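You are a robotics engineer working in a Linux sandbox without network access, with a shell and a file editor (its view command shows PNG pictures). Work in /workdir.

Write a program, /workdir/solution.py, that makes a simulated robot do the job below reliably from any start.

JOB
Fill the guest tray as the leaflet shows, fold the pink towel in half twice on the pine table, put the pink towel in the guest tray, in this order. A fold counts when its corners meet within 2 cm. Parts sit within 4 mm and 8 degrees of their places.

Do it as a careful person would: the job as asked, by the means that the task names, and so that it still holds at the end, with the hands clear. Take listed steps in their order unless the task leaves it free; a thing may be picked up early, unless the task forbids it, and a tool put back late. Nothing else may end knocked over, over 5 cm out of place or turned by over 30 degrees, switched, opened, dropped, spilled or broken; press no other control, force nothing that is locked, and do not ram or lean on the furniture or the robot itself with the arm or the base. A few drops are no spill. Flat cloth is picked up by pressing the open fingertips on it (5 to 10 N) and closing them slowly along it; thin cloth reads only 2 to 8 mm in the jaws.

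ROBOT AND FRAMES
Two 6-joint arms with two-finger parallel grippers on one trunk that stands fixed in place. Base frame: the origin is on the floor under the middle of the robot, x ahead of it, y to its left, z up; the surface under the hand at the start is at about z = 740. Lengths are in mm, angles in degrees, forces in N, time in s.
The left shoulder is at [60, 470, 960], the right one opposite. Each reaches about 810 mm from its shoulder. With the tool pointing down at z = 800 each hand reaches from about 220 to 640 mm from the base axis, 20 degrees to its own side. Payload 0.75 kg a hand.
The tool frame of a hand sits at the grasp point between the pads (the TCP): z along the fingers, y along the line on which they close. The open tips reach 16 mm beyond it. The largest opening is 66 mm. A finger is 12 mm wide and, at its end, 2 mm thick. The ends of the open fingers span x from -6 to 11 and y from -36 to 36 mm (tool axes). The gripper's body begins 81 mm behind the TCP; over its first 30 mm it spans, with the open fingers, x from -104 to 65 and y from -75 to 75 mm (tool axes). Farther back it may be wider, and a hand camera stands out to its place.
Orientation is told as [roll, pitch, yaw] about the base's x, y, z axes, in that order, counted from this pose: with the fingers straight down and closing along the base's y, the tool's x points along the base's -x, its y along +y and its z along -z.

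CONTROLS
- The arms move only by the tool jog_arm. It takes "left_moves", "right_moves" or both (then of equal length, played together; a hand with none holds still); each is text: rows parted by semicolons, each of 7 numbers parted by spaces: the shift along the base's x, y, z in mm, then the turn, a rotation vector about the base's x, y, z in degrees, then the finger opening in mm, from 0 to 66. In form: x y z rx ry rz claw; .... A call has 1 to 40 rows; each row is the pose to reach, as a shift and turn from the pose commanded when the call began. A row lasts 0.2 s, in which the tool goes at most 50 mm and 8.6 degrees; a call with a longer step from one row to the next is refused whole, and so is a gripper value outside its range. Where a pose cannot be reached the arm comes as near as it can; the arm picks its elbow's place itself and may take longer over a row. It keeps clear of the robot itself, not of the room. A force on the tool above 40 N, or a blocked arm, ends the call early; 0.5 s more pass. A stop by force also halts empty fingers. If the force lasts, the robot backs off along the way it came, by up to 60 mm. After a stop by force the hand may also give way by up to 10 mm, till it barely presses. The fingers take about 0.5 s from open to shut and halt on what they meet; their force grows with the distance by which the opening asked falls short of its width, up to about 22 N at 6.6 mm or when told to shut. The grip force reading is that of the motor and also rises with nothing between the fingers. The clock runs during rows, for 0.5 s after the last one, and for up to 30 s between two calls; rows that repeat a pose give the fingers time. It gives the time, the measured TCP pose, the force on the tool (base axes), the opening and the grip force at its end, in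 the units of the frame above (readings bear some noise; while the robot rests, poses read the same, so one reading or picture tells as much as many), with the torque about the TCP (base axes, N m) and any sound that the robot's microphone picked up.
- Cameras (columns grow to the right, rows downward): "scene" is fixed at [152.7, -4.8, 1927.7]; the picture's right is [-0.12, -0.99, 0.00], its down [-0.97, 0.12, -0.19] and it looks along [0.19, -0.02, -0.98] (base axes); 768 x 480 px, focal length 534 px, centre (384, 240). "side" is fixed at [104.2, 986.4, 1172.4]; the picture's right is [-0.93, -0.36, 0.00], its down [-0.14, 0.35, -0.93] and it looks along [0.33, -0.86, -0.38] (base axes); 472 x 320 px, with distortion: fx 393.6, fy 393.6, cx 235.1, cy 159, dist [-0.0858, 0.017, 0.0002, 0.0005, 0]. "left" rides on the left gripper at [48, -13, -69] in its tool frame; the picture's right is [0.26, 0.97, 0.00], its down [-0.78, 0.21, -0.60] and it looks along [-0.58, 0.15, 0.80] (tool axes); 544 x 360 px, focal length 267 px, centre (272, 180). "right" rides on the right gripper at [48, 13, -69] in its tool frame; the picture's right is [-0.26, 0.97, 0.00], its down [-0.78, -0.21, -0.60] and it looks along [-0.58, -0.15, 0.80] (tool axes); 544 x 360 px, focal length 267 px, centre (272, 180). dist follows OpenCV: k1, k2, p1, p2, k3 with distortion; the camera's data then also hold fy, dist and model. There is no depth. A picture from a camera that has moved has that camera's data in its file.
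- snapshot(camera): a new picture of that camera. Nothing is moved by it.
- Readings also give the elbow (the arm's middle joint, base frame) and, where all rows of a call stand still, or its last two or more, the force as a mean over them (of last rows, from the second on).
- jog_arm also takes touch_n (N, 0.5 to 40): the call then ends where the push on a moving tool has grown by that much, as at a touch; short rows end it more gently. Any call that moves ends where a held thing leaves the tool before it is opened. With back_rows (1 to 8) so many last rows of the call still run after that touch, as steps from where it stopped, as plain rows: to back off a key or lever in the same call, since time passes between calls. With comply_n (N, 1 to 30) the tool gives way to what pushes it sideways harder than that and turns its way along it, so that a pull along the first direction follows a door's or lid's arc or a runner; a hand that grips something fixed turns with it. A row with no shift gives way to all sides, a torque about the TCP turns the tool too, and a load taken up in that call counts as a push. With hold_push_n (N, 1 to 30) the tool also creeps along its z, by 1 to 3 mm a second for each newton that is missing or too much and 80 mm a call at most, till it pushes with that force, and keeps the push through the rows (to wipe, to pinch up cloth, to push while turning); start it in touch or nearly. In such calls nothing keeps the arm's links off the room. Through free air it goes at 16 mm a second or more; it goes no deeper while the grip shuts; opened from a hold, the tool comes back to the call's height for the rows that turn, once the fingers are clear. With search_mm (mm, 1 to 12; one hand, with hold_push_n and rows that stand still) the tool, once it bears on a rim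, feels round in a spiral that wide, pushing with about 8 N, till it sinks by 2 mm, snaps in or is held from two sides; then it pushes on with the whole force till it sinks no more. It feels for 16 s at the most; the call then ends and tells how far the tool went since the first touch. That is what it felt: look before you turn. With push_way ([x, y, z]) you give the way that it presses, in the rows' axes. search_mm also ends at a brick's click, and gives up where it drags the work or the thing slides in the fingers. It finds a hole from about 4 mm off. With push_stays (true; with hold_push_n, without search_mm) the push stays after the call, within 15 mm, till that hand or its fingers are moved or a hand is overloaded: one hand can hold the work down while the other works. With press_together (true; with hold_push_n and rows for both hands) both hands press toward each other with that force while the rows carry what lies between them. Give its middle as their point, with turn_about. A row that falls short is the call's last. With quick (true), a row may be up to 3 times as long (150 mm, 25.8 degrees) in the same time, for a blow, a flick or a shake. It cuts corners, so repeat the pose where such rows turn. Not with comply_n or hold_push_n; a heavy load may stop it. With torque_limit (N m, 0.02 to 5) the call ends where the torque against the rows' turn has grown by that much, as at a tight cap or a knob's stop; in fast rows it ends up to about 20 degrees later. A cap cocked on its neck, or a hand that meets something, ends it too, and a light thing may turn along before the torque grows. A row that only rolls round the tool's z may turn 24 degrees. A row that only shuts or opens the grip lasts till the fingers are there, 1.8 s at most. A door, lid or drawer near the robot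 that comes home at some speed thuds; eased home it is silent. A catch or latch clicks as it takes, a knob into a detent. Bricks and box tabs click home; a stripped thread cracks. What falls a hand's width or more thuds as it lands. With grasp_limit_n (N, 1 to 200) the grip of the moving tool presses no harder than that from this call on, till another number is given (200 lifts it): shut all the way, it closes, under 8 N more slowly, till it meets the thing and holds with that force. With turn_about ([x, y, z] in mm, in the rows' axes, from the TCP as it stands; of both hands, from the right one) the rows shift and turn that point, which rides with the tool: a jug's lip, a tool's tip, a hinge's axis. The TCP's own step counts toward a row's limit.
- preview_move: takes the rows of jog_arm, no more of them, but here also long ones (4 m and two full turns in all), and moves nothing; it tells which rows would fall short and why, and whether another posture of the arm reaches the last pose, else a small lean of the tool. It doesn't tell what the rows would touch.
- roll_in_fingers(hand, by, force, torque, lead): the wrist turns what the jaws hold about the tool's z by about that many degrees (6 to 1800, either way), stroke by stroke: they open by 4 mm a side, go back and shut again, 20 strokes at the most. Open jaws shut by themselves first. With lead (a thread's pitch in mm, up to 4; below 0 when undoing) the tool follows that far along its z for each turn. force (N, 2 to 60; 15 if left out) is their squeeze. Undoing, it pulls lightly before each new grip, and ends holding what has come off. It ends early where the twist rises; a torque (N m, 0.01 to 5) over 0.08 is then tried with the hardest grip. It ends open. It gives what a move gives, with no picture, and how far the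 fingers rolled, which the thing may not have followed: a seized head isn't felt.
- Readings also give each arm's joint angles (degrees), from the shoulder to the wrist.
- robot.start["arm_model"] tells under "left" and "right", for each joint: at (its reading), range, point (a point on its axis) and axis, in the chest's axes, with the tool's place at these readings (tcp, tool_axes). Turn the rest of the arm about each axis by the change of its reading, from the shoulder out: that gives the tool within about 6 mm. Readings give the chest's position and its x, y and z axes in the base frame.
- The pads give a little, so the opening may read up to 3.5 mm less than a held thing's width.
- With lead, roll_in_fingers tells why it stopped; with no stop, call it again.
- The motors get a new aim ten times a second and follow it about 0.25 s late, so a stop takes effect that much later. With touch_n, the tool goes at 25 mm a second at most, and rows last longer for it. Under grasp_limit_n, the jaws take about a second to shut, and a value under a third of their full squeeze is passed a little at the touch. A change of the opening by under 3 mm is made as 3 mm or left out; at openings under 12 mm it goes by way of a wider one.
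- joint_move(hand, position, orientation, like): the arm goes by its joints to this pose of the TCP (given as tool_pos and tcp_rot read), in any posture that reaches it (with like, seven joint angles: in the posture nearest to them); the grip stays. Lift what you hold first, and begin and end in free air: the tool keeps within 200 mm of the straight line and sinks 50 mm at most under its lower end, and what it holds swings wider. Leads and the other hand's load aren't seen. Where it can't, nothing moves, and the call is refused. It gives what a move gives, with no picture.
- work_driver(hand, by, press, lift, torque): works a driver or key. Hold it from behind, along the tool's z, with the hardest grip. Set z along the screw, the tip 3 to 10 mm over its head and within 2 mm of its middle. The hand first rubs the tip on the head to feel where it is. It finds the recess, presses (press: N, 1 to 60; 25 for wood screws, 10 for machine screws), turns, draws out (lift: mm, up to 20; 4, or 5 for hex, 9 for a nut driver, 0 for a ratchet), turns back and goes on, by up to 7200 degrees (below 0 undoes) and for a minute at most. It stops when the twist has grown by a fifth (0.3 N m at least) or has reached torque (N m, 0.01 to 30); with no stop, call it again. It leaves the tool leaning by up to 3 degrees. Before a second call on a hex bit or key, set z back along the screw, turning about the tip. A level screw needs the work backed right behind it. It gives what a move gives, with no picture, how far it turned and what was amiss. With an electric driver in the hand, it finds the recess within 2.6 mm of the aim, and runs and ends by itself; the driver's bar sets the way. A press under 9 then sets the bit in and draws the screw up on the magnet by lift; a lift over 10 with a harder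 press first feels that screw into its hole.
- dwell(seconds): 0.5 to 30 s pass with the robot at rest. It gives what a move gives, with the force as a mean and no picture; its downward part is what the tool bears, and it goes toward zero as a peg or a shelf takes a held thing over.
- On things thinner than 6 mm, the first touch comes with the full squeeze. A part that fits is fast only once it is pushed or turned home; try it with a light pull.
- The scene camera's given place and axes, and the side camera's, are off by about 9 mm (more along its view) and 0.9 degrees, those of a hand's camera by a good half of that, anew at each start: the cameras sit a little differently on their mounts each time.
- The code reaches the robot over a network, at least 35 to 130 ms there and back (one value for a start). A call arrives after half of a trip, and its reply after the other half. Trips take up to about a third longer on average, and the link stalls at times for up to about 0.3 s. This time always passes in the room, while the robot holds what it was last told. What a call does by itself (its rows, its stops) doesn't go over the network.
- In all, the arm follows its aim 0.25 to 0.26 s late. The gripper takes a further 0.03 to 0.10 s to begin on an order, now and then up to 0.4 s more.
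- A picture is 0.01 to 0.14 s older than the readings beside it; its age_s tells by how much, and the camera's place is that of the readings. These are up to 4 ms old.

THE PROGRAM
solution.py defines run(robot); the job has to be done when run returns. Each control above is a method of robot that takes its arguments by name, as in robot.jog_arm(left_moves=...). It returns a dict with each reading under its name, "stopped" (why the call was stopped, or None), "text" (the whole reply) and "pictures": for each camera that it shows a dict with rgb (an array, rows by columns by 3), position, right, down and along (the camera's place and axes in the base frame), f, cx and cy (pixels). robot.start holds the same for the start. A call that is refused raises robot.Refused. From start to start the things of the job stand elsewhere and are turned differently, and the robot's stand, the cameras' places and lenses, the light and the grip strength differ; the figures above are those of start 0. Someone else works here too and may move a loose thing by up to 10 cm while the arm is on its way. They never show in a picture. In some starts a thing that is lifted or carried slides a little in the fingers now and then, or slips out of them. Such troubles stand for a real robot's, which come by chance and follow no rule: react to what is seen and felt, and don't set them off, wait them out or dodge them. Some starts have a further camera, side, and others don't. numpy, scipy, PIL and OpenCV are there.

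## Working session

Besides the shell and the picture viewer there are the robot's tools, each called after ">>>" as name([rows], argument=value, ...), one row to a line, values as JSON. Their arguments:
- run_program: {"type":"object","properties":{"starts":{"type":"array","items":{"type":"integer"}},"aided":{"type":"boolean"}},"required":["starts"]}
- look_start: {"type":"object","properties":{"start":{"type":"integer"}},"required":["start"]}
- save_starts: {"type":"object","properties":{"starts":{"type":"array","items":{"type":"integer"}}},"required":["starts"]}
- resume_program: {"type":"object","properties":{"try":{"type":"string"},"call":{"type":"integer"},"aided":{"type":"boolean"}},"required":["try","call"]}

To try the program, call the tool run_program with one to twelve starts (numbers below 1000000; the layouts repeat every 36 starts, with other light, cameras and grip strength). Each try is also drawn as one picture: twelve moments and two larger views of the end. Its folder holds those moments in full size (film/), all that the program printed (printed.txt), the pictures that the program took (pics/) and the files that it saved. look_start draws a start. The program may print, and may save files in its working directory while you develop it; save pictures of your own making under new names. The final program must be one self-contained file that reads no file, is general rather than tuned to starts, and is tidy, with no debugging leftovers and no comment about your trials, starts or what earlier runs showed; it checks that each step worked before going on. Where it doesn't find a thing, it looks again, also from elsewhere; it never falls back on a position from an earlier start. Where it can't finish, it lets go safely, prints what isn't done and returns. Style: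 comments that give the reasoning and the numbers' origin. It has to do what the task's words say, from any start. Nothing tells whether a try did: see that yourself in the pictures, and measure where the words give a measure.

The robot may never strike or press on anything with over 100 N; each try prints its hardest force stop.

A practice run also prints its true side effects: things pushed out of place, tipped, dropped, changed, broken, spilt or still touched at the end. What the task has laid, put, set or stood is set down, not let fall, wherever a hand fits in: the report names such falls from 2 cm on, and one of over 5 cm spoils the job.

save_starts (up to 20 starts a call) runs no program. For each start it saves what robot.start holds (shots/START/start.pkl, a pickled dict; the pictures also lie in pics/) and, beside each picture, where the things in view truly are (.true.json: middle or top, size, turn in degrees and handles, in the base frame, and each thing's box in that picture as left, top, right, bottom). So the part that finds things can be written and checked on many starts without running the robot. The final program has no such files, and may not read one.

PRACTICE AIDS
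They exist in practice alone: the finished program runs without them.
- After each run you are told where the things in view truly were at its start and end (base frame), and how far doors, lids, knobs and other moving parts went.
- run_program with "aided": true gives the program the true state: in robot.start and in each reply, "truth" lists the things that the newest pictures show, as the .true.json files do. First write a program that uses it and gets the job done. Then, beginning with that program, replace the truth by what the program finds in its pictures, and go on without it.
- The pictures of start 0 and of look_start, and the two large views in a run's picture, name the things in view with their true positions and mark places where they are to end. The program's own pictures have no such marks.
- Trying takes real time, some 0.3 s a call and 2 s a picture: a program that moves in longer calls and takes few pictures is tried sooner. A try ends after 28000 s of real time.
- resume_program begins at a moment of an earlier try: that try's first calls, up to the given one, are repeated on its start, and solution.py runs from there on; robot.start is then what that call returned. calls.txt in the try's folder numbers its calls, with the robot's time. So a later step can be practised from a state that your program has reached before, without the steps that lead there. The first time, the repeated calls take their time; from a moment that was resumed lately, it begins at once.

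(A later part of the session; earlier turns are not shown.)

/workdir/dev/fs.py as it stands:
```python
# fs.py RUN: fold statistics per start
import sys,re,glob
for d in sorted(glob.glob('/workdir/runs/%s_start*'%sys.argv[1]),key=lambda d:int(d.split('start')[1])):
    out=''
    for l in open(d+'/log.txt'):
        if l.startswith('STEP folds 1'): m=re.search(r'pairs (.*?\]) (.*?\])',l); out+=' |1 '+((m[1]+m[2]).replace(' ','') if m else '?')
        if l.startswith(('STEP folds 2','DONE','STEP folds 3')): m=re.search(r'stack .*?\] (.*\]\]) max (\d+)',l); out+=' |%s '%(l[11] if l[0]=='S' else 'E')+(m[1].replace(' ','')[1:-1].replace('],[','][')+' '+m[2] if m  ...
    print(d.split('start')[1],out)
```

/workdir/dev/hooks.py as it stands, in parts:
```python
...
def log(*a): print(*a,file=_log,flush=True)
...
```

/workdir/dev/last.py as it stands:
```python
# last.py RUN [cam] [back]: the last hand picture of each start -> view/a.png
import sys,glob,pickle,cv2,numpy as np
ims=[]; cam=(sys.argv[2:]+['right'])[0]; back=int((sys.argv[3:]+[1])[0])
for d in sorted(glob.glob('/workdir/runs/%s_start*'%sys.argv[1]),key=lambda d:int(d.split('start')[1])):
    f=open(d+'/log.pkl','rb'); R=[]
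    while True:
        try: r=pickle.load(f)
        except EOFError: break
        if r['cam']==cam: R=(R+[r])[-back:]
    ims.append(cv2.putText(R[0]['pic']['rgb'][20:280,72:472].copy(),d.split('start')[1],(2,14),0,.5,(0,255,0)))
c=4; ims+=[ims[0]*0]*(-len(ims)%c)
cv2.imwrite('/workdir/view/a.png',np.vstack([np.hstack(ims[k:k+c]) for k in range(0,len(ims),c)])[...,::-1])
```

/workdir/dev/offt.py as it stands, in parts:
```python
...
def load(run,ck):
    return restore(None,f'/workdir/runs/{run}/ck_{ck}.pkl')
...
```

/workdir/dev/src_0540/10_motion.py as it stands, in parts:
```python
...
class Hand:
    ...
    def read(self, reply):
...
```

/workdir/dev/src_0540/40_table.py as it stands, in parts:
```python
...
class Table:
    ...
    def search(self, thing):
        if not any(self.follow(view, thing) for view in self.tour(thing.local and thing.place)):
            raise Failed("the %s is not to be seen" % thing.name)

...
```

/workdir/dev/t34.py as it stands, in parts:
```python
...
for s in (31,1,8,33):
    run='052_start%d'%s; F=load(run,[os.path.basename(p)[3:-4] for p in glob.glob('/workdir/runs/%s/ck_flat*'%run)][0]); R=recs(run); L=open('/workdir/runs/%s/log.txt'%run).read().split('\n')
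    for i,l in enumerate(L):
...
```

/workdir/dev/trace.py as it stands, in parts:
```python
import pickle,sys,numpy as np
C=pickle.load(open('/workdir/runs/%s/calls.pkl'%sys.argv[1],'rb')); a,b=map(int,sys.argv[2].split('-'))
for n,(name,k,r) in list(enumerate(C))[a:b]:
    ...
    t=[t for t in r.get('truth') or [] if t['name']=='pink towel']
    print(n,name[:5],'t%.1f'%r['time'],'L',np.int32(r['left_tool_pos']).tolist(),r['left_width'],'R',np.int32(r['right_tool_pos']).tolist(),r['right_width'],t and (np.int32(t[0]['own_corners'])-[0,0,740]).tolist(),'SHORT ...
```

>>> run_program(starts=[36,38,39,41,42,43,45,48,49,50,52,67], aided=true)

```text
start 36: the program ran to its end; ended at 1264 s after 694 calls; force stops 0; side effects: none; picture: runs/055_start36/film.png
truly, at the start (base frame, mm): soap dish middle [553.0, 412.0, 750.0], turned -57.0 degrees; guest soap middle [324.0, 491.0, 752.0], turned -140.0 degrees; tumbler middle [402.0, 358.0, 784.0], turned -111.0 degrees; guest lotion middle [524.0, 261.0, 780.0], turned 113.0 degrees; guest shampoo middle [289.0, 252.0, 780.0], turned 27.0 degrees; pink towel middle [425.0, 7.0, 761.0], its own corners [[326.0, -53.0, 743.0], [418.0, -70.0, 750.0], [562.0, -88.0, 743.0], [343.0, -20.0, 802.0]], 28% lying open; pine table top [565.0, -50.0, 740.0], turned -90.0 degrees; guest tray top [395.0, -288.0, 745.0], turned -90.0 degrees
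truly, at the end (base frame, mm): soap dish middle [318.0, -431.0, 755.0], turned 90.0 degrees; guest soap middle [319.0, -432.0, 761.0], turned 90.0 degrees; tumbler middle [486.0, -431.0, 789.0], turned 135.0 degrees; guest lotion middle [409.0, -410.0, 784.0], turned 104.0 degrees; guest shampoo middle [408.0, -453.0, 784.0], turned -60.0 degrees; pink towel middle [414.0, -279.0, 761.0], its own corners [[302.0, -218.0, 748.0], [457.0, -199.0, 756.0], [309.0, -217.0, 760.0], [298.0, -219.0, 755.0]], 26% lying open; pine table top [565.0, -50.0, 740.0], turned -90.0 degrees; guest tray top [395.0, -288.0, 745.0], turned -90.0 degrees; guest tray middle [395.0, -335.0, 752.0], turned -90.0 degrees
done 1263.7

start 38: the program ran to its end; ended at 788 s after 492 calls; force stops 0; side effects: none; picture: runs/055_start38/film.png
truly, at the start (base frame, mm): soap dish middle [579.0, 332.0, 750.0], turned 101.0 degrees; guest soap middle [470.0, 318.0, 752.0], turned -23.0 degrees; tumbler middle [351.0, 276.0, 784.0], turned -65.0 degrees; guest lotion middle [641.0, 166.0, 780.0], turned -140.0 degrees; guest shampoo middle [705.0, 189.0, 780.0], turned -28.0 degrees; pink towel middle [450.0, 8.0, 763.0], its own corners [[340.0, -23.0, 743.0], [440.0, -69.0, 743.0], [593.0, -93.0, 743.0], [356.0, -8.0, 791.0]], 26% lying open; pine table top [565.0, -50.0, 740.0], turned -90.0 degrees; guest tray top [395.0, -288.0, 745.0], turned -90.0 degrees; guest tray middle [395.0, -335.0, 752.0], turned -90.0 degrees
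truly, at the end (base frame, mm): soap dish middle [317.0, -432.0, 755.0], turned -90.0 degrees; guest soap middle [316.0, -434.0, 761.0], turned 90.0 degrees; tumbler middle [484.0, -432.0, 789.0], turned -94.0 degrees; guest lotion middle [407.0, -409.0, 784.0], turned -156.0 degrees; guest shampoo middle [407.0, -452.0, 784.0], turned -29.0 degrees; pink towel middle [405.0, -280.0, 764.0], its own corners [[366.0, -337.0, 748.0], [324.0, -267.0, 749.0], [292.0, -226.0, 752.0], [305.0, -221.0, 758.0]], 25% lying open; pine table top [565.0, -50.0, 740.0], turned -90.0 degrees; guest tray top [395.0, -288.0, 745.0], turned -90.0 degrees; guest tray middle [395.0, -335.0, 752.0], turned -90.0 degrees
done 787.8

start 39: the program ran to its end; ended at 677 s after 445 calls; force stops 0; side effects: none; picture: runs/055_start39/film.png
truly, at the start (base frame, mm): soap dish middle [626.0, 257.0, 750.0], turned 169.0 degrees; guest soap middle [342.0, 129.0, 752.0], turned 140.0 degrees; tumbler middle [400.0, 285.0, 784.0], turned -171.0 degrees; guest lotion middle [578.0, 171.0, 780.0], turned 19.0 degrees; guest shampoo middle [442.0, 390.0, 780.0], turned 36.0 degrees; pink towel middle [508.0, -75.0, 761.0], its own corners [[404.0, -126.0, 743.0], [497.0, -150.0, 748.0], [650.0, -168.0, 743.0], [432.0, -102.0, 803.0]], 28% lying open; pine table top [615.0, -150.0, 740.0], turned -90.0 degrees; guest tray top [445.0, -388.0, 745.0], turned -90.0 degrees; guest tray middle [445.0, -435.0, 752.0], turned -90.0 degrees
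truly, at the end (base frame, mm): soap dish middle [368.0, -532.0, 755.0], turned 90.0 degrees; guest soap middle [368.0, -531.0, 761.0], turned 91.0 degrees; tumbler middle [534.0, -530.0, 789.0], turned 70.0 degrees; guest lotion middle [458.0, -511.0, 784.0], turned -6.0 degrees; guest shampoo middle [457.0, -552.0, 784.0], turned -44.0 degrees; pink towel middle [455.0, -377.0, 762.0], its own corners [[341.0, -332.0, 761.0], [339.0, -321.0, 753.0], [337.0, -336.0, 748.0], [465.0, -294.0, 772.0]], 25% lying open; pine table top [615.0, -150.0, 740.0], turned -90.0 degrees; guest tray top [445.0, -388.0, 745.0], turned -90.0 degrees; guest tray middle [445.0, -435.0, 752.0], turned -90.0 degrees
done 676.3

start 41: the program ran to its end; ended at 686 s after 437 calls; force stops 0; side effects: none; picture: runs/055_start41/film.png
truly, at the start (base frame, mm): soap dish middle [629.0, 181.0, 750.0], turned -174.0 degrees; guest soap middle [623.0, 337.0, 752.0], turned -73.0 degrees; tumbler middle [321.0, 230.0, 784.0], turned -91.0 degrees; guest lotion middle [479.0, 402.0, 780.0], turned 109.0 degrees; guest shampoo middle [409.0, 269.0, 780.0], turned -113.0 degrees; pink towel middle [485.0, 70.0, 759.0], its own corners [[375.0, 100.0, 743.0], [451.0, 11.0, 743.0], [609.0, -58.0, 743.0], [384.0, 71.0, 787.0]], 29% lying open; pine table top [615.0, 0.0, 740.0], turned -90.0 degrees; guest tray top [445.0, -238.0, 745.0], turned -90.0 degrees; guest tray middle [445.0, -285.0, 752.0], turned -90.0 degrees
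truly, at the end (base frame, mm): soap dish middle [367.0, -381.0, 755.0], turned -90.0 degrees; guest soap middle [365.0, -382.0, 761.0], turned 89.0 degrees; tumbler middle [535.0, -383.0, 789.0], turned -131.0 degrees; guest lotion middle [458.0, -360.0, 784.0], turned 49.0 degrees; guest shampoo middle [457.0, -402.0, 784.0], turned 165.0 degrees; pink towel middle [462.0, -238.0, 764.0], its own corners [[358.0, -176.0, 762.0], [343.0, -173.0, 758.0], [351.0, -197.0, 748.0], [483.0, -306.0, 748.0]], 25% lying open; pine table top [615.0, 0.0, 740.0], turned -90.0 degrees; guest tray top [445.0, -238.0, 745.0], turned -90.0 degrees
done 685.4

start 42: the program ran to its end; ended at 690 s after 455 calls; force stops 0; side effects: none; picture: runs/055_start42/film.png
truly, at the start (base frame, mm): soap dish middle [654.0, 171.0, 750.0], turned -135.0 degrees; guest soap middle [427.0, 270.0, 752.0], turned 16.0 degrees; tumbler middle [703.0, 428.0, 784.0], turned -175.0 degrees; guest lotion middle [391.0, 538.0, 780.0], turned 104.0 degrees; guest shampoo middle [459.0, 412.0, 780.0], turned 170.0 degrees; pink towel middle [422.0, 75.0, 761.0], its own corners [[304.0, 38.0, 743.0], [414.0, -2.0, 743.0], [576.0, -14.0, 747.0], [328.0, 52.0, 785.0]], 28% lying open; pine table top [565.0, 0.0, 740.0], turned -90.0 degrees; guest tray top [395.0, -238.0, 745.0], turned -90.0 degrees; guest tray middle [395.0, -285.0, 752.0], turned -90.0 degrees
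truly, at the end (base frame, mm): soap dish middle [318.0, -380.0, 755.0], turned -89.0 degrees; guest soap middle [314.0, -383.0, 761.0], turned -91.0 degrees; tumbler middle [484.0, -380.0, 789.0], turned 86.0 degrees; guest lotion middle [410.0, -357.0, 784.0], turned -145.0 degrees; guest shampoo middle [409.0, -402.0, 784.0], turned 52.0 degrees; pink towel middle [391.0, -221.0, 757.0], its own corners [[276.0, -171.0, 761.0], [295.0, -167.0, 768.0], [282.0, -167.0, 748.0], [279.0, -165.0, 756.0]], 26% lying open; pine table top [565.0, 0.0, 740.0], turned -90.0 degrees; guest tray top [396.0, -238.0, 745.0], turned -90.0 degrees
done 689.2

start 43: the program ran to its end; ended at 672 s after 459 calls; force stops 0; side effects: none; picture: runs/055_start43/film.png
truly, at the start (base frame, mm): soap dish middle [499.0, 442.0, 750.0], turned 77.0 degrees; guest soap middle [341.0, 387.0, 752.0], turned 7.0 degrees; tumbler middle [638.0, 513.0, 784.0], turned 89.0 degrees; guest lotion middle [339.0, 515.0, 780.0], turned -90.0 degrees; guest shampoo middle [276.0, 421.0, 780.0], turned 64.0 degrees; pink towel middle [404.0, 92.0, 759.0], its own corners [[292.0, 125.0, 743.0], [365.0, 35.0, 743.0], [524.0, -40.0, 743.0], [308.0, 100.0, 789.0]], 28% lying open; pine table top [565.0, 50.0, 740.0], turned -90.0 degrees; guest tray top [395.0, -188.0, 745.0], turned -90.0 degrees; guest tray middle [395.0, -235.0, 752.0], turned -90.0 degrees
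truly, at the end (base frame, mm): soap dish middle [316.0, -330.0, 755.0], turned -90.0 degrees; guest soap middle [314.0, -332.0, 761.0], turned -91.0 degrees; tumbler middle [486.0, -332.0, 789.0], turned 13.0 degrees; guest lotion middle [407.0, -311.0, 784.0], turned -159.0 degrees; guest shampoo middle [407.0, -352.0, 784.0], turned -46.0 degrees; pink towel middle [401.0, -179.0, 761.0], its own corners [[297.0, -112.0, 768.0], [288.0, -114.0, 760.0], [300.0, -110.0, 748.0], [415.0, -102.0, 748.0]], 26% lying open; pine table top [565.0, 50.0, 740.0], turned -90.0 degrees; guest tray top [395.0, -188.0, 745.0], turned -90.0 degrees
done 672.1

start 45: the program ran to its end; ended at 1157 s after 680 calls; force stops 0; side effects: none; picture: runs/055_start45/film.png
truly, at the start (base frame, mm): soap dish middle [343.0, 332.0, 750.0], turned 120.0 degrees; guest soap middle [460.0, 273.0, 752.0], turned 13.0 degrees; tumbler middle [580.0, 172.0, 784.0], turned 54.0 degrees; guest lotion middle [520.0, 100.0, 780.0], turned 3.0 degrees; guest shampoo middle [354.0, 156.0, 780.0], turned 180.0 degrees; pink towel middle [494.0, -70.0, 761.0], its own corners [[411.0, -148.0, 743.0], [507.0, -143.0, 747.0], [657.0, -103.0, 744.0], [426.0, -133.0, 801.0]], 27% lying open; pine table top [615.0, -100.0, 740.0], turned -90.0 degrees; guest tray top [445.0, -338.0, 745.0], turned -90.0 degrees; guest tray middle [445.0, -385.0, 752.0], turned -90.0 degrees
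truly, at the end (base frame, mm): soap dish middle [367.0, -482.0, 755.0], turned 89.0 degrees; guest soap middle [365.0, -483.0, 761.0], turned -91.0 degrees; tumbler middle [535.0, -481.0, 789.0], turned -30.0 degrees; guest lotion middle [456.0, -460.0, 784.0], turned -10.0 degrees; guest shampoo middle [458.0, -502.0, 784.0], turned 116.0 degrees; pink towel middle [430.0, -328.0, 757.0], its own corners [[319.0, -277.0, 748.0], [318.0, -273.0, 754.0], [323.0, -276.0, 760.0], [338.0, -259.0, 765.0]], 27% lying open; pine table top [615.0, -100.0, 740.0], turned -90.0 degrees; guest tray top [445.0, -338.0, 745.0], turned -90.0 degrees; guest tray middle [445.0, -385.0, 752.0], turned -90.0 degrees
done 1157.0

start 48: the program ran to its end; ended at 718 s after 456 calls; force stops 0; side effects: none; picture: runs/055_start48/film.png
truly, at the start (base frame, mm): soap dish middle [312.0, 226.0, 750.0], turned 83.0 degrees; guest soap middle [443.0, 241.0, 752.0], turned 177.0 degrees; tumbler middle [329.0, 445.0, 784.0], turned 156.0 degrees; guest lotion middle [571.0, 270.0, 780.0], turned 135.0 degrees; guest shampoo middle [536.0, 478.0, 780.0], turned 159.0 degrees; pink towel middle [471.0, 81.0, 762.0], its own corners [[363.0, 92.0, 743.0], [439.0, 12.0, 743.0], [592.0, -51.0, 743.0], [380.0, 84.0, 805.0]], 26% lying open; pine table top [565.0, 0.0, 740.0], turned -90.0 degrees; guest tray top [395.0, -238.0, 745.0], turned -90.0 degrees; guest tray middle [395.0, -285.0, 752.0], turned -90.0 degrees
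truly, at the end (base frame, mm): soap dish middle [317.0, -381.0, 755.0], turned -90.0 degrees; guest soap middle [317.0, -379.0, 761.0], turned -88.0 degrees; tumbler middle [486.0, -381.0, 789.0], turned 66.0 degrees; guest lotion middle [409.0, -359.0, 784.0], turned 127.0 degrees; guest shampoo middle [409.0, -401.0, 784.0], turned 52.0 degrees; pink towel middle [383.0, -228.0, 759.0], its own corners [[289.0, -161.0, 755.0], [281.0, -162.0, 751.0], [287.0, -165.0, 766.0], [266.0, -184.0, 760.0]], 27% lying open; pine table top [565.0, 0.0, 740.0], turned -90.0 degrees; guest tray top [395.0, -238.0, 745.0], turned -90.0 degrees
done 717.2

start 49: the program ran to its end; ended at 668 s after 457 calls; force stops 0; side effects: none; picture: runs/055_start49/film.png
truly, at the start (base frame, mm): soap dish middle [496.0, 295.0, 750.0], turned -6.0 degrees; guest soap middle [335.0, 220.0, 752.0], turned 118.0 degrees; tumbler middle [597.0, 95.0, 784.0], turned -128.0 degrees; guest lotion middle [583.0, 376.0, 780.0], turned -91.0 degrees; guest shampoo middle [587.0, 285.0, 780.0], turned -19.0 degrees; pink towel middle [518.0, 3.0, 760.0], its own corners [[410.0, -8.0, 743.0], [492.0, -64.0, 743.0], [647.0, -102.0, 743.0], [420.0, 3.0, 796.0]], 28% lying open; pine table top [615.0, -100.0, 740.0], turned -90.0 degrees; guest tray top [445.0, -338.0, 745.0], turned -90.0 degrees
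truly, at the end (base frame, mm): soap dish middle [366.0, -481.0, 755.0], turned -90.0 degrees; guest soap middle [366.0, -479.0, 761.0], turned -90.0 degrees; tumbler middle [534.0, -480.0, 789.0], turned -177.0 degrees; guest lotion middle [458.0, -459.0, 784.0], turned -89.0 degrees; guest shampoo middle [457.0, -502.0, 784.0], turned -126.0 degrees; pink towel middle [465.0, -325.0, 762.0], its own corners [[354.0, -264.0, 764.0], [347.0, -262.0, 752.0], [362.0, -267.0, 748.0], [529.0, -258.0, 767.0]], 26% lying open; pine table top [615.0, -100.0, 740.0], turned -90.0 degrees; guest tray top [445.0, -338.0, 745.0], turned -90.0 degrees; guest tray middle [445.0, -385.0, 752.0], turned -90.0 degrees
done 667.9

start 50: the program ran to its end; ended at 1348 s after 743 calls; force stops 0; side effects: none; picture: runs/055_start50/film.png
truly, at the start (base frame, mm): soap dish middle [336.0, 212.0, 750.0], turned 73.0 degrees; guest soap middle [424.0, 420.0, 752.0], turned -76.0 degrees; tumbler middle [401.0, 309.0, 784.0], turned -52.0 degrees; guest lotion middle [695.0, 355.0, 780.0], turned 141.0 degrees; guest shampoo middle [540.0, 217.0, 780.0], turned 171.0 degrees; pink towel middle [411.0, 11.0, 759.0], its own corners [[298.0, -9.0, 743.0], [397.0, -64.0, 745.0], [550.0, -92.0, 743.0], [314.0, -15.0, 772.0]], 28% lying open; pine table top [565.0, -50.0, 740.0], turned -90.0 degrees; guest tray top [395.0, -288.0, 745.0], turned -90.0 degrees; guest tray middle [395.0, -335.0, 752.0], turned -90.0 degrees
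truly, at the end (base frame, mm): soap dish middle [316.0, -429.0, 755.0], turned -90.0 degrees; guest soap middle [313.0, -431.0, 761.0], turned 90.0 degrees; tumbler middle [484.0, -428.0, 789.0], turned -178.0 degrees; guest lotion middle [407.0, -408.0, 784.0], turned 109.0 degrees; guest shampoo middle [406.0, -449.0, 784.0], turned 64.0 degrees; pink towel middle [511.0, 131.0, 754.0], its own corners [[501.0, 387.0, 748.0], [400.0, 208.0, 743.0], [437.0, -36.0, 752.0], [516.0, 1.0, 769.0]], 38% lying open; pine table top [565.0, -50.0, 740.0], turned -90.0 degrees; guest tray top [396.0, -285.0, 745.0], turned -90.0 degrees; guest tray middle [395.0, -332.0, 752.0], turned -90.0 degrees
CRASH RuntimeError('time')

start 52: the program ran to its end; ended at 673 s after 466 calls; force stops 0; side effects: none; picture: runs/055_start52/film.png
truly, at the start (base frame, mm): soap dish middle [450.0, 246.0, 750.0], turned 81.0 degrees; guest soap middle [443.0, 440.0, 752.0], turned -76.0 degrees; tumbler middle [328.0, 343.0, 784.0], turned -67.0 degrees; guest lotion middle [715.0, 222.0, 780.0], turned -6.0 degrees; guest shampoo middle [572.0, 399.0, 780.0], turned 103.0 degrees; pink towel middle [471.0, -66.0, 760.0], its own corners [[388.0, -143.0, 743.0], [484.0, -139.0, 748.0], [639.0, -117.0, 744.0], [406.0, -121.0, 805.0]], 28% lying open; pine table top [615.0, -100.0, 740.0], turned -90.0 degrees; guest tray top [445.0, -338.0, 745.0], turned -90.0 degrees
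truly, at the end (base frame, mm): soap dish middle [366.0, -482.0, 755.0], turned 90.0 degrees; guest soap middle [364.0, -482.0, 761.0], turned -89.0 degrees; tumbler middle [534.0, -481.0, 789.0], turned 177.0 degrees; guest lotion middle [457.0, -459.0, 784.0], turned 14.0 degrees; guest shampoo middle [458.0, -503.0, 784.0], turned -17.0 degrees; pink towel middle [457.0, -332.0, 761.0], its own corners [[352.0, -269.0, 764.0], [334.0, -270.0, 753.0], [366.0, -261.0, 748.0], [476.0, -249.0, 757.0]], 26% lying open; pine table top [615.0, -100.0, 740.0], turned -90.0 degrees; guest tray top [445.0, -338.0, 745.0], turned -90.0 degrees; guest tray middle [445.0, -385.0, 752.0], turned -90.0 degrees
done 673.0

start 67: the program ran to its end; ended at 859 s after 533 calls; force stops 0; side effects: none; picture: runs/055_start67/film.png
truly, at the start (base frame, mm): soap dish middle [572.0, 203.0, 750.0], turned -84.0 degrees; guest soap middle [377.0, 369.0, 752.0], turned 89.0 degrees; tumbler middle [351.0, 255.0, 784.0], turned -21.0 degrees; guest lotion middle [462.0, 406.0, 780.0], turned -59.0 degrees; guest shampoo middle [553.0, 352.0, 780.0], turned -167.0 degrees; pink towel middle [417.0, 15.0, 762.0], its own corners [[317.0, -40.0, 743.0], [407.0, -64.0, 748.0], [557.0, -61.0, 745.0], [329.0, -11.0, 797.0]], 28% lying open; pine table top [565.0, -50.0, 740.0], turned -90.0 degrees; guest tray top [395.0, -288.0, 745.0], turned -90.0 degrees; guest tray middle [395.0, -335.0, 752.0], turned -90.0 degrees
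truly, at the end (base frame, mm): soap dish middle [318.0, -433.0, 755.0], turned -90.0 degrees; guest soap middle [317.0, -433.0, 761.0], turned -91.0 degrees; tumbler middle [486.0, -432.0, 789.0], turned -154.0 degrees; guest lotion middle [408.0, -413.0, 784.0], turned -81.0 degrees; guest shampoo middle [408.0, -455.0, 784.0], turned 73.0 degrees; pink towel middle [393.0, -268.0, 759.0], its own corners [[304.0, -213.0, 774.0], [283.0, -218.0, 757.0], [297.0, -203.0, 754.0], [298.0, -202.0, 748.0]], 26% lying open; pine table top [565.0, -50.0, 740.0], turned -90.0 degrees; guest tray top [396.0, -290.0, 745.0], turned -90.0 degrees; guest tray middle [396.0, -337.0, 752.0], turned -90.0 degrees
done 859.0
```

```bash
cd /workdir; python3 dev/fs.py 055; python3 dev/st.py 055; python3 dev/ts.py 055 | cut -c1-200
```

```text
36  |1 [-3,1,10][2,-16,19] |2 [-4,0,6][-1,-8,10][4,4,23] 13 |2 [-4,0,6][-1,-8,10][4,4,23] 13 |2 [-4,0,6][-1,-8,10][4,4,23] 13 |2 [-4,0,6][-1,-8,10][4,4,23] 13 |1 [8,0,5][0,-14,6] |2 [-1,1,6][3,-4,15][4,9,19] 13 |E ?
38  |1 [4,9,6][-1,-6,5] |2 [3,8,5][1,-11,29][2,1,35] 19 |E ?
39  |1 [1,2,5][11,14,0] |2 [-2,2,6][3,-9,16][13,1,17] 15 |E ?
41  |1 [3,-3,5][-4,-12,7] |2 [2,-4,5][-2,-7,11][6,1,16] 11 |E ?
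42  |1 [-3,-1,14][-5,-12,10] |2 [-4,-2,6][-2,-11,15][4,-2,21] 11 |E [-3,2,8][-6,-4,13][13,0,20] 19
43  |1 [0,-1,7][0,-9,6] |2 [-4,-1,5][2,-12,18][9,8,40] 21 |E ?
45  |1 [-6,5,6][1,-4,4] |2 [-6,5,4][-2,-4,11][-10,11,17] 17 |E [-1,4,6][4,1,12][19,18,17] 26
48  |1 [-3,5,4][7,-5,8] |2 [-5,4,4][9,-8,12][0,7,17] 18 |2 [-2,4,6][12,-8,12][-1,8,18] 21 |E [8,1,4][-15,-22,9][6,-3,15] 33
49  |1 [1,4,5][0,-18,9] |2 [-2,5,6][-4,-1,11][-2,8,21] 9 |E ?
50  |1 [0,3,6][-2,-12,8] |2 [-2,2,6][0,-5,16][7,6,20] 13 |2 [-2,2,6][0,-5,16][7,6,20] 13 |2 [-2,2,6][0,-5,16][7,6,20] 13 |2 [-2,2,6][0,-5,16][7,6,20] 13 |1 [-9,7,6][-2,-6,13] |2 [-10,6,2][-9,-6,4][-4,9,16] 16 |2 [-10,6,2][-9,-6,4][-4,9,16] 16 |2 [-10,6,2][-9,-6,4][-4,9,16] 16 |2 [-10,6,2][-9,-6,4][-4,9,16] 16 |1 [0,4,6][-5,-16,10] |2 [-5,3,5][-3,0,10][5,11,21] 14 |2 [-5,3,5][-3,0,10][5,11,21] 14 |2 [-5,3,5][-3,0,10][5,11,21] 14 |2 [-5,3,5][-3,0,10][5,11,21] 14
52  |1 [-4,5,3][4,-1,6] |2 [-6,5,4][8,-14,12][11,12,21] 26 |E ?
67  |1 [14,1,8][3,-9,11] |2 [4,-1,6][5,-8,12][16,10,30] 21 |E [-1,-1,6][-15,-16,9][6,-11,26] 22
36 fold2_12 666 (1,1,6)(-3,-4,15)(-4,9,19) | w 8.3, 39, 37 L1 moved [2, 15, 22] (2,4,7)(1,12,25)(3,18,20) | end (-19,-155,-8)(-20,-159,-1)(-18,-148,4)
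38 fold2_4 464 (-3,8,5)(-1,-11,29)(-2,1,35) | w 7.3, 38, 34 L1 moved [8, 0, 0] (9,8,20)(3,17,55)(6,23,51) | end (70,-42,1)(111,-74,4)(116,-61,10)
39 fold2_3 417 (2,2,6)(-3,-9,16)(-13,1,17) | w 8.2, 39, 38 L1 moved [1, 18, 28] (2,4,5)(-2,7,28)(-11,17,31) | end (-42,-128,-24)(-27,-126,-19)(-38,-124,-11)
41 fold2_3 409 (-2,-4,5)(2,-7,11)(-6,1,16) | w 7.2, 40, 35 L1 moved [1, 1, 6] (-4,9,26)(-1,9,38)(-8,18,39) | end (109,-132,0)(133,-140,10)(130,-125,14)
42 fold2_3 427 (4,-2,6)(2,-11,15)(-4,-2,21) | w 8.4, 40, 38 L1 moved [2, 11, 24] (3,7,15)(3,13,33)(-1,26,33) | end (2,-3,8)(-4,-6,13)(0,13,20)
43 fold2_3 431 (4,-1,5)(-2,-12,18)(-9,8,40) | w 9.0, 38, 32 L1 moved [8, 4, 18] (7,6,12)(3,14,34)(-1,53,36) | end (-8,-115,0)(-12,-127,12)(-10,-118,20)
45 fold2_8 652 (6,5,4)(2,-4,11)(10,11,17) | w 8.2, 41, 39 L1 moved [2, 21, 35] (8,6,5)(8,13,22)(16,24,20) | end (4,-1,6)(1,4,12)(18,19,17)
48 fold2_4 428 (2,4,6)(-12,-8,12)(1,8,18) | w 8.2, 39, 35 L1 moved [2, 18, 29] (2,4,4)(-18,12,31)(4,27,24) | end (1,8,4)(-22,-15,9)(-3,6,15)
49 fold2_3 429 (2,5,6)(4,-1,11)(2,8,21) | w 8.1, 39, 34 L1 moved [2, 18, 27] (1,5,4)(4,6,19)(-1,31,32) | end (-9,-167,-19)(-4,-182,-15)(-6,-175,-3)
== 36 filled 425
#82 f0 a0.28 [-,-,-,-] 6.8 s337 2.9 s439 4.0 s392 6.1 s385 6.1 !no two opposite corners of the towel w
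#87 f0 a0.55 [3,-,-,2] 4.0 s397 8.6 s399 3.2 s464 4.0 Tl[403  80]Fr[368 150]T 7.6
#92 f0 a0.39 [-,-,-,-] 4.3 s417 2.5 s467 2.9 Tl[381 220]T 5.8
#96 f0 a1.03 [5,1,3,2] i2 i2 4.3/5.8 halfTT
#104 f1 a0.53 [5,2,1,0] pairs[-3,1,10][2,-16,19] i2 i2 6.8
#108 f2 a0.27 [5,4,5,1] stack[329,-7,743][[-4,0,6],[-1,-8,10],[4,4,23]]max13 i2 !the right hand fell short of its aim
#110 f2 a0.27 [5,3,5,1] stack[329,-7,743][[-4,0,6],[-1,-8,10],[4,4,23]]max13 i2 !the right hand fell short of its aim
#112 f2 a0.27 [5,4,5,1] stack[329,-7,743][[-4,0,6],[-1,-8,10],[4,4,23]]max13 i2 !the right hand fell short of its aim
#114 f2 a0.27 [5,4,5,1] stack[329,-7,743][[-4,0,6],[-1,-8,10],[4,4,23]]max13 7.9 s246 6.8 s419 4.0 s396 6.8 s422 2.5 !no two opposite corners of the towel w
#119 f0 a0.48 [-,-,-,4] 7.6 s410 4.0 s453 6.8 Tr[377 157]T 8.3
#123 f0 a1.02 [3,3,4,3] i2 i2 6.8/5.4 halfTT
#131 f1 a0.53 [2,3,2,2] pairs[8,0,5][0,-14,6] i2 i2 7.6
#135 f2 a0.27 [7,1,3,2] stack[333,-7,743][[-1,1,6],[3,-4,15],[4,9,19]]max13 i2 i2 8.3
DONE t1264 open 0.26 [[302,-218,748],[298,-219,755],[457,-199,756],[309,-217,760]] [44.3,65.9]
== 38 filled 496
#83 f0 a0.26 [-,4,-,9] 4.2 s292 7.5 s406 4.2 s423 !no two opposite corners of the towel w
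#87 f0 a0.51 [4,4,2,-] 3.3 s488 4.0 Tl[357 225]T 7.9
#90 f0 a1.02 [5,5,4,5] i2 i2 4.0/4.0 halfTT
#98 f1 a0.52 [2,1,1,0] pairs[4,9,6][-1,-6,5] i2 i2 7.0
#102 f2 a0.27 [8,6,2,1] stack[324,-12,743][[3,8,5],[1,-11,29],[2,1,35]]max19 i2 i2 7.3
DONE t788 open 0.25 [[366,-337,748],[324,-267,749],[292,-226,752],[305,-221,758]] [44.2,66.0]
== 39 !the tumbler is not where it was filled 449
#85 f0 a0.29 [-,5,-,-] 6.6 s352 3.5 s471 2.7 Tl[366 216]T 4.3
#89 f0 a0.82 [3,3,4,9] i2 i2 5.9/5.1 halfTT
#97 f1 a0.53 [4,2,1,7] pairs[1,2,5][11,14,0] i2 i2 3.9
#101 f2 a0.27 [9,1,2,1] stack[341,-8,744][[-2,2,6],[3,-9,16],[13,1,17]]max15 i2 i2 8.2
DONE t676 open 0.25 [[337,-336,748],[339,-321,753],[341,-332,761],[465,-294,772]] [44.5,65.9]
== 41 filled 450
#83 f0 a0.29 [-,-,-,7] 4.5 s302 2.8 s465 5.0 Tl[362 217]T 2.8
#87 f0 a1.02 [2,3,3,2] i2 i2 4.0/4.0 halfTT
#95 f1 a0.53 [6,1,0,2] pairs[3,-3,5][-4,-12,7] i2 i2 7.5
#99 f2 a0.27 [3,0,1,3] stack[330,-3,744][[2,-4,5],[-2,-7,11],[6,1,16]]max11 i2 i2 7.2
DONE t685 open 0.25 [[483,-306,748],[351,-197,748],[343,-173,758],[358,-176,762]] [44.2,65.8]
== 42 filled 461
#85 f0 a0.28 [-,-,-,11] 6.5 s355 2.5 s486 6.3 Tr[393 231]T 6.7
#89 f0 a1.03 [6,4,4,2] i2 i2 5.7/2.9 halfTT
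#97 f1 a0.52 [3,0,0,2] pairs[-3,-1,14][-5,-12,10] i2 i2 5.7
#101 f2 a0.27 [5,3,4,2] stack[313,-6,743][[-4,-2,6],[-2,-11,15],[4,-2,21]]max11 i2 i2 8.4
DONE t689 open 0.26 stack [282,-167,748] [[-3,2,8],[-6,-4,13],[13,0,20]] max 19 [43.9,65.9]
== 43 filled 451
#83 f0 a0.29 [-,-,-,-] 6.4 s340 6.2 s466 4.8 Tl[392 222]T 5.9
#87 f0 a0.82 [4,2,3,3] i2 i2 4.5/6.4 halfTT
#95 f1 a0.53 [5,2,1,1] pairs[0,-1,7][0,-9,6] i2 i2 4.8
#99 f2 a0.28 [6,1,2,3] stack[332,-12,743][[-4,-1,5],[2,-12,18],[9,8,40]]max21 i2 i2 9.0
DONE t672 open 0.26 [[415,-102,748],[300,-110,748],[288,-114,760],[297,-112,768]] [44.0,65.8]
== 45 !the tumbler has slipped filled 425
#86 f0 a0.28 [3,6,-,7] 7.1 s354 3.7 s463 5.8 Tl[381 166]F Tl[376 160]F !the towel has not opened
#91 f0 a0.54 [-,-,-,-] 2.7 s478 7.8 Tr[377 189]T 4.8
#94 f0 a0.85 [3,2,6,2] i2 i2 6.1/4.1 halfFT halfFT halfFT !the towel does not hang flat
#103 f0 a0.64 [2,3,-,0] 5.4 s397 8.5 s379 5.4 s467 4.8 Tl[397 214]T 5.1
#108 f0 a0.84 [1,2,7,2] i2 i2 4.4/4.4 halfFT halfFT halfFT !the towel does not hang flat
#117 f0 a0.60 [4,1,-,3] 3.7 s389 7.5 s361 4.8 s405 4.1 s456 8.5 Tr[363 181]T 6.8
#123 f0 a1.04 [1,3,5,1] i2 i2 6.1/4.8 halfFT halfTT
#133 f1 a0.52 [4,1,3,2] pairs[-6,5,6][1,-4,4] i2 i2 6.5
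#137 f2 a0.29 [7,3,2,5] stack[326,-11,743][[-6,5,4],[-2,-4,11],[-10,11,17]]max17 i2 i2 8.2
DONE t1157 open 0.27 stack [319,-277,748] [[-1,4,6],[4,1,12],[19,18,17]] max 26 [44.2,66.0]
== 48 filled 430
#83 f0 a0.27 [-,-,8,-] 5.9 s345 2.6 s442 3.6 s457 5.3 Tl[370 242]T 4.0
#88 f0 a1.04 [3,1,1,2] i2 i2 4.0/2.6 halfTT
#96 f1 a0.54 [2,1,2,0] pairs[-3,5,4][7,-5,8] i2 i2 7.3
#100 f2 a0.28 [13,1,1,1] stack[331,-13,745][[-5,4,4],[9,-8,12],[0,7,17]]max18 i2 i2 6.6 !a layer of the towel has slipped out
#104 f2 a0.28 [12,0,1,1] stack[329,-12,744][[-2,4,6],[12,-8,12],[-1,8,18]]max21 i2 i2 8.2
DONE t717 open 0.27 stack [281,-162,751] [[8,1,4],[-15,-22,9],[6,-3,15]] max 33 [44.2,66.0]
== 49 !the guest soap has slipped filled 451
#88 f0 a0.28 [-,-,8,5] 6.7 s346 2.9 s482 5.8 Tl[382 224]T 6.1
#92 f0 a0.85 [3,1,5,5] i2 i2 5.5/3.8 halfTT
#100 f1 a0.54 [4,2,0,0] pairs[1,4,5][0,-18,9] i2 i2 8.1
#104 f2 a0.28 [3,3,1,3] stack[324,-16,744][[-2,5,6],[-4,-1,11],[-2,8,21]]max9 i2 i2 8.1
DONE t668 open 0.26 [[362,-267,748],[347,-262,752],[354,-264,764],[529,-258,767]] [44.4,65.5]
== 50 filled 457
#82 f0 a0.29 [-,-,-,8] 7.2 s349 3.8 s479 3.0 Tl[391 219]T 3.2
#86 f0 a0.82 [3,3,5,4] i2 i2 6.6/5.6 halfTT
#94 f1 a0.53 [3,3,2,1] pairs[0,3,6][-2,-12,8] i2 i2 7.9
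#98 f2 a0.27 [4,3,3,4] stack[332,-6,743][[-2,2,6],[0,-5,16],[7,6,20]]max13 i2 !the right hand fell short of its aim
#100 f2 a0.27 [4,2,3,4] stack[332,-6,743][[-2,2,6],[0,-5,16],[7,6,20]]max13 i2 !the right hand fell short of its aim
#102 f2 a0.27 [5,3,2,4] stack[332,-6,743][[-2,2,6],[0,-5,16],[7,6,20]]max13 i2 !the right hand fell short of its aim
#104 f2 a0.27 [4,3,3,4] stack[332,-6,743][[-2,2,6],[0,-5,16],[7,6,20]]max13 7.9 s342 2.7 s443 7.0 s423 7.0 s489 4.2 Tl[446  15]Tr[391 165]T 4.2
#110 f0 a0.83 [6,4,4,4] i2 i2 6.8/4.5 halfTT
#118 f1 a0.52 [5,3,1,2] pairs[-9,7,6][-2,-6,13] i2 i2 8.7
#122 f2 a0.27 [3,4,0,4] stack[334,-9,743][[-10,6,2],[-9,-6,4],[-4,9,16]]max16 i2 !the right hand fell short of its aim
#124 f2 a0.27 [3,6,1,3] stack[334,-9,743][[-10,6,2],[-9,-6,4],[-4,9,16]]max16 i2 !the right hand fell short of its aim
#126 f2 a0.27 [3,5,0,3] stack[334,-9,743][[-10,6,2],[-9,-6,4],[-4,9,16]]max16 i2 !the right hand fell short of its aim
#128 f2 a0.27 [2,5,0,3] stack[334,-9,743][[-10,6,2],[-9,-6,4],[-4,9,16]]max16 9.2 s225 0.0 !the left hand has lost the towel
#130 f0 a0.33 [5,-,11,6] pairs[25,24,0][19,84,1] 11.4 s245 2.3 s489 7.5 Tl[370 237]T 7.0
#134 f0 a0.84 [5,-,2,3] i2 i2 6.4/3.1 halfTT
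#142 f1 a0.53 [2,3,1,3] pairs[0,4,6][-5,-16,10] i2 i2 8.3
#146 f2 a0.27 [2,3,2,3] stack[326,-2,744][[-5,3,5],[-3,0,10],[5,11,21]]max14 i2 !the right hand fell short of its aim
#148 f2 a0.27 [3,4,2,3] stack[326,-2,744][[-5,3,5],[-3,0,10],[5,11,21]]max14 i2 !the right hand fell short of its aim
#150 f2 a0.27 [2,4,2,3] stack[326,-2,744][[-5,3,5],[-3,0,10],[5,11,21]]max14 i2 !the right hand fell short of its aim
#152 f2 a0.27 [2,4,2,3] stack[326,-2,744][[-5,3,5],[-3,0,10],[5,11,21]]max14 7.7 s299 2.9 s479 3.1 Tr[346 142]T 7.5 CRASH
== 52 !the tumbler has slipped !the right hand fell short of its aim filled 454
#90 f0 a0.28 [-,10,-,7] 7.9 s368 2.9 s467 3.6 Tl[360 191]T 6.1
#94 f0 a1.03 [5,3,5,5] i2 i2 6.1/5.4 halfTT
#102 f1 a0.53 [6,5,5,2] pairs[-4,5,3][4,-1,6] i2 i2 6.5
#106 f2 a0.28 [10,2,1,3] stack[329,-6,745][[-6,5,4],[8,-14,12],[11,12,21]]max26 i2 i2 9.4
DONE t673 open 0.26 [[366,-261,748],[334,-270,753],[476,-249,757],[352,-269,764]] [43.9,65.9]
== 67 !the soap dish has slipped !the soap dish has been moved filled 478
#90 f0 a0.27 [-,-,-,6] 6.1 s315 4.3 s439 7.6 s425 6.5 s421 7.6 !no two opposite corners of the towel w
#95 f0 a0.46 [7,-,5,-] 6.1 s392 7.6 s435 5.4 s465 6.5 Tr[393 213]T 4.3
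#100 f0 a1.03 [3,2,0,2] i2 i2 4.3/6.1 halfTT
#108 f1 a0.52 [3,1,0,0] pairs[14,1,8][3,-9,11] i2 i2 6.5
#112 f2 a0.26 [7,1,2,2] stack[318,-15,743][[4,-1,6],[5,-8,12],[16,10,30]]max21 i2 i2 8.3
DONE t859 open 0.26 stack [298,-202,748] [[-1,-1,6],[-15,-16,9],[6,-11,26]] max 22 [43.9,65.9]Traceback (most recent call last):
  File "/workdir/dev/st.py", line 13, in <module>
    ck=[l for l in L[i:] if l.startswith('CHECKPOINT')][0].split()
       ~~~~~~~~~~~~~~~~~~~~~~~~~~~~~~~~~~~~~~~~~~~~~~~~^^^
IndexError: list index out of range
```

```bash
cd /workdir; cat > dev/st.py <<'E'
# st.py RUN: corners through the (last) stow, in layer order: (across outward, along inward, up) from the mean of L3, L4... see code
import sys,re,glob,pickle,numpy as np
for d in sorted(glob.glob('/workdir/runs/%s_start*'%sys.argv[1]),key=lambda d:int(d.split('start')[1])):
    L=open(d+'/log.txt').read().split('\n'); C=pickle.load(open(d+'/calls.pkl','rb'))
    sc=[i for i,l in enumerate(L) if l.startswith('scooped')]
    if not sc: continue
    i=max(k for k,l in enumerate(L[:sc[-1]]) if l.startswith('STEP folds 2')); call=[int(l.split()[-1]) for l in L[:i] if l.startswith('LOOK')][-1]
    tr=lambda r:next((np.array(t['own_corners']) for t in r.get('truth') or [] if t['name']=='pink towel'),None)
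    c0=tr(C[call][2]); o=np.argsort(c0[:,2])
    f=lambda c,rot:''.join('(%d,%d,%d)'%((v[1],v[0],v[2]) if rot else (-v[0],v[1],v[2])) for v in c[o][1:]-c[o][0])
    out=''
    for k,l in enumerate(L[i:],i):
        if l.startswith('  inspect') and 'err' in l: out+=' i%s'%(eval(l.split('err')[1]) or [[0,0,0]])[int(np.argmax([e[2] for e in eval(l.split('err')[1])] or [0]))][:2]
        if l.startswith('  closed'): out+=' '+l.split(']')[-1]
        if l.startswith(('scooped','hanging','laid')):
            c=np.array(eval(re.search(r'\((\[\[.*?\]\])',L[k-1])[1])); out+='\n    %s w%s %s'%(l[:4],l.split(',')[-1][:-1],f(c,l[0]!='s'))
    c=np.array(eval(re.search(r'\((\[\[.*?\]\])',[l for l in L if l.startswith('FILM')][-1])[1]))
    print(d.split('start')[1],f(c0,0),out.replace('\n    ',' | '),'| end',f(c,1))
E
python3 dev/st.py 055; python3 dev/last.py 055 right
```

```text
36 (1,1,6)(-3,-4,15)(-4,9,19)  i[0, -7] i[0, -2]  floor 3.8 | scoo w 8.3 (2,4,7)(1,12,25)(3,18,20) | hang w 7.2 (-22,-28,172)(-21,-16,190)(-21,-6,186) | laid w 7.2 (-16,-142,15)(-17,-141,32)(-17,-134,30) | end (-19,-155,-8)(-20,-159,-1)(-18,-148,4)
38 (-3,8,5)(-1,-11,29)(-2,1,35)  i[-5, -10] i[-7, 0]  floor 2.1 | scoo w 7.3 (9,8,20)(3,17,55)(6,23,51) | hang w 7.0 (95,15,162)(106,35,199)(108,40,197) | laid w 7.0 (67,-42,0)(106,-64,48)(110,-58,45) | end (70,-42,1)(111,-74,4)(116,-61,10)
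39 (2,2,6)(-3,-9,16)(-13,1,17)  i[3, -13] i[0, 2]  floor 3.4 | scoo w 8.2 (2,4,5)(-2,7,28)(-11,17,31) | hang w 6.6 (-26,-23,173)(-31,-11,197)(-42,0,199) | laid w 6.6 (-33,-118,-7)(-29,-103,29)(-40,-90,35) | end (-42,-128,-24)(-27,-126,-19)(-38,-124,-11)
41 (-2,-4,5)(2,-7,11)(-6,1,16)  i[6, -15] i[6, -12]  floor 1.0 | scoo w 7.2 (-4,9,26)(-1,9,38)(-8,18,39) | hang w 7.0 (105,-23,186)(127,0,207)(121,12,200) | laid w 7.0 (109,-132,4)(136,-128,30)(135,-110,33) | end (109,-132,0)(133,-140,10)(130,-125,14)
42 (4,-2,6)(2,-11,15)(-4,-2,21)  i[3, -11] i[2, -6]  floor 3.9 | scoo w 8.4 (3,7,15)(3,13,33)(-1,26,33) | hang w 8.4 (18,23,9)(14,32,29)(8,48,29) | laid w 8.4 (5,10,12)(5,20,28)(-5,42,32) | end (2,-3,8)(-4,-6,13)(0,13,20)
43 (4,-1,5)(-2,-12,18)(-9,8,40)  i[-3, -11] i[0, -6]  floor 1.0 | scoo w 9.0 (7,6,12)(3,14,34)(-1,53,36) | hang w 7.0 (-19,-4,159)(-23,5,179)(-31,37,180) | laid w 7.0 (-6,-100,25)(-10,-98,51)(-17,-64,53) | end (-8,-115,0)(-12,-127,12)(-10,-118,20)
45 (6,5,4)(2,-4,11)(10,11,17)  i[-2, -8] i[-1, -4]  floor 1.5 | scoo w 8.2 (8,6,5)(8,13,22)(16,24,20) | hang w 6.8 (13,7,10)(12,19,27)(19,45,26) | laid w 6.8 (6,8,12)(8,17,24)(18,35,22) | end (4,-1,6)(1,4,12)(18,19,17)
48 (2,4,6)(-12,-8,12)(1,8,18)  i[2, -13] i[1, -7]  floor 1.6 | scoo w 8.2 (2,4,4)(-18,12,31)(4,27,24) | hang w 7.9 (4,6,0)(-13,22,35)(8,32,26) | laid w 7.9 (5,8,-6)(-16,18,34)(4,24,24) | end (1,8,4)(-22,-15,9)(-3,6,15)
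49 (2,5,6)(4,-1,11)(2,8,21)  i[11, -3] i[10, 2]  floor -0.1 | scoo w 8.1 (1,5,4)(4,6,19)(-1,31,32) | hang w 6.4 (-38,-14,174)(-31,-10,194)(-41,0,203) | laid w 6.4 (-8,-161,5)(-8,-170,26)(-18,-156,40) | end (-9,-167,-19)(-4,-182,-15)(-6,-175,-3)
52 (6,5,4)(-8,-14,12)(-11,12,21)  i[8, -20] i[8, -14]  floor 0.6 | scoo w 9.4 (6,5,2)(-13,-8,16)(-19,43,32) | hang w 6.8 (-23,-15,173)(-45,-23,194)(-45,27,200) | laid w 6.8 (-25,-119,6)(-33,-120,41)(-42,-71,49) | end (-12,-110,-9)(-21,-142,-4)(-20,-124,7)
67 (-4,-1,6)(-5,-8,12)(-16,10,30)  i[-2, -13] i[1, 0]  floor 0.3 | scoo w 8.3 (2,6,9)(-10,1,26)(1,54,30) | hang w 7.9 (11,14,11)(1,20,40)(18,61,31) | laid w 7.9 (0,4,7)(-15,6,35)(-3,49,32) | end (-1,-1,6)(-16,-15,9)(-11,6,26)
```

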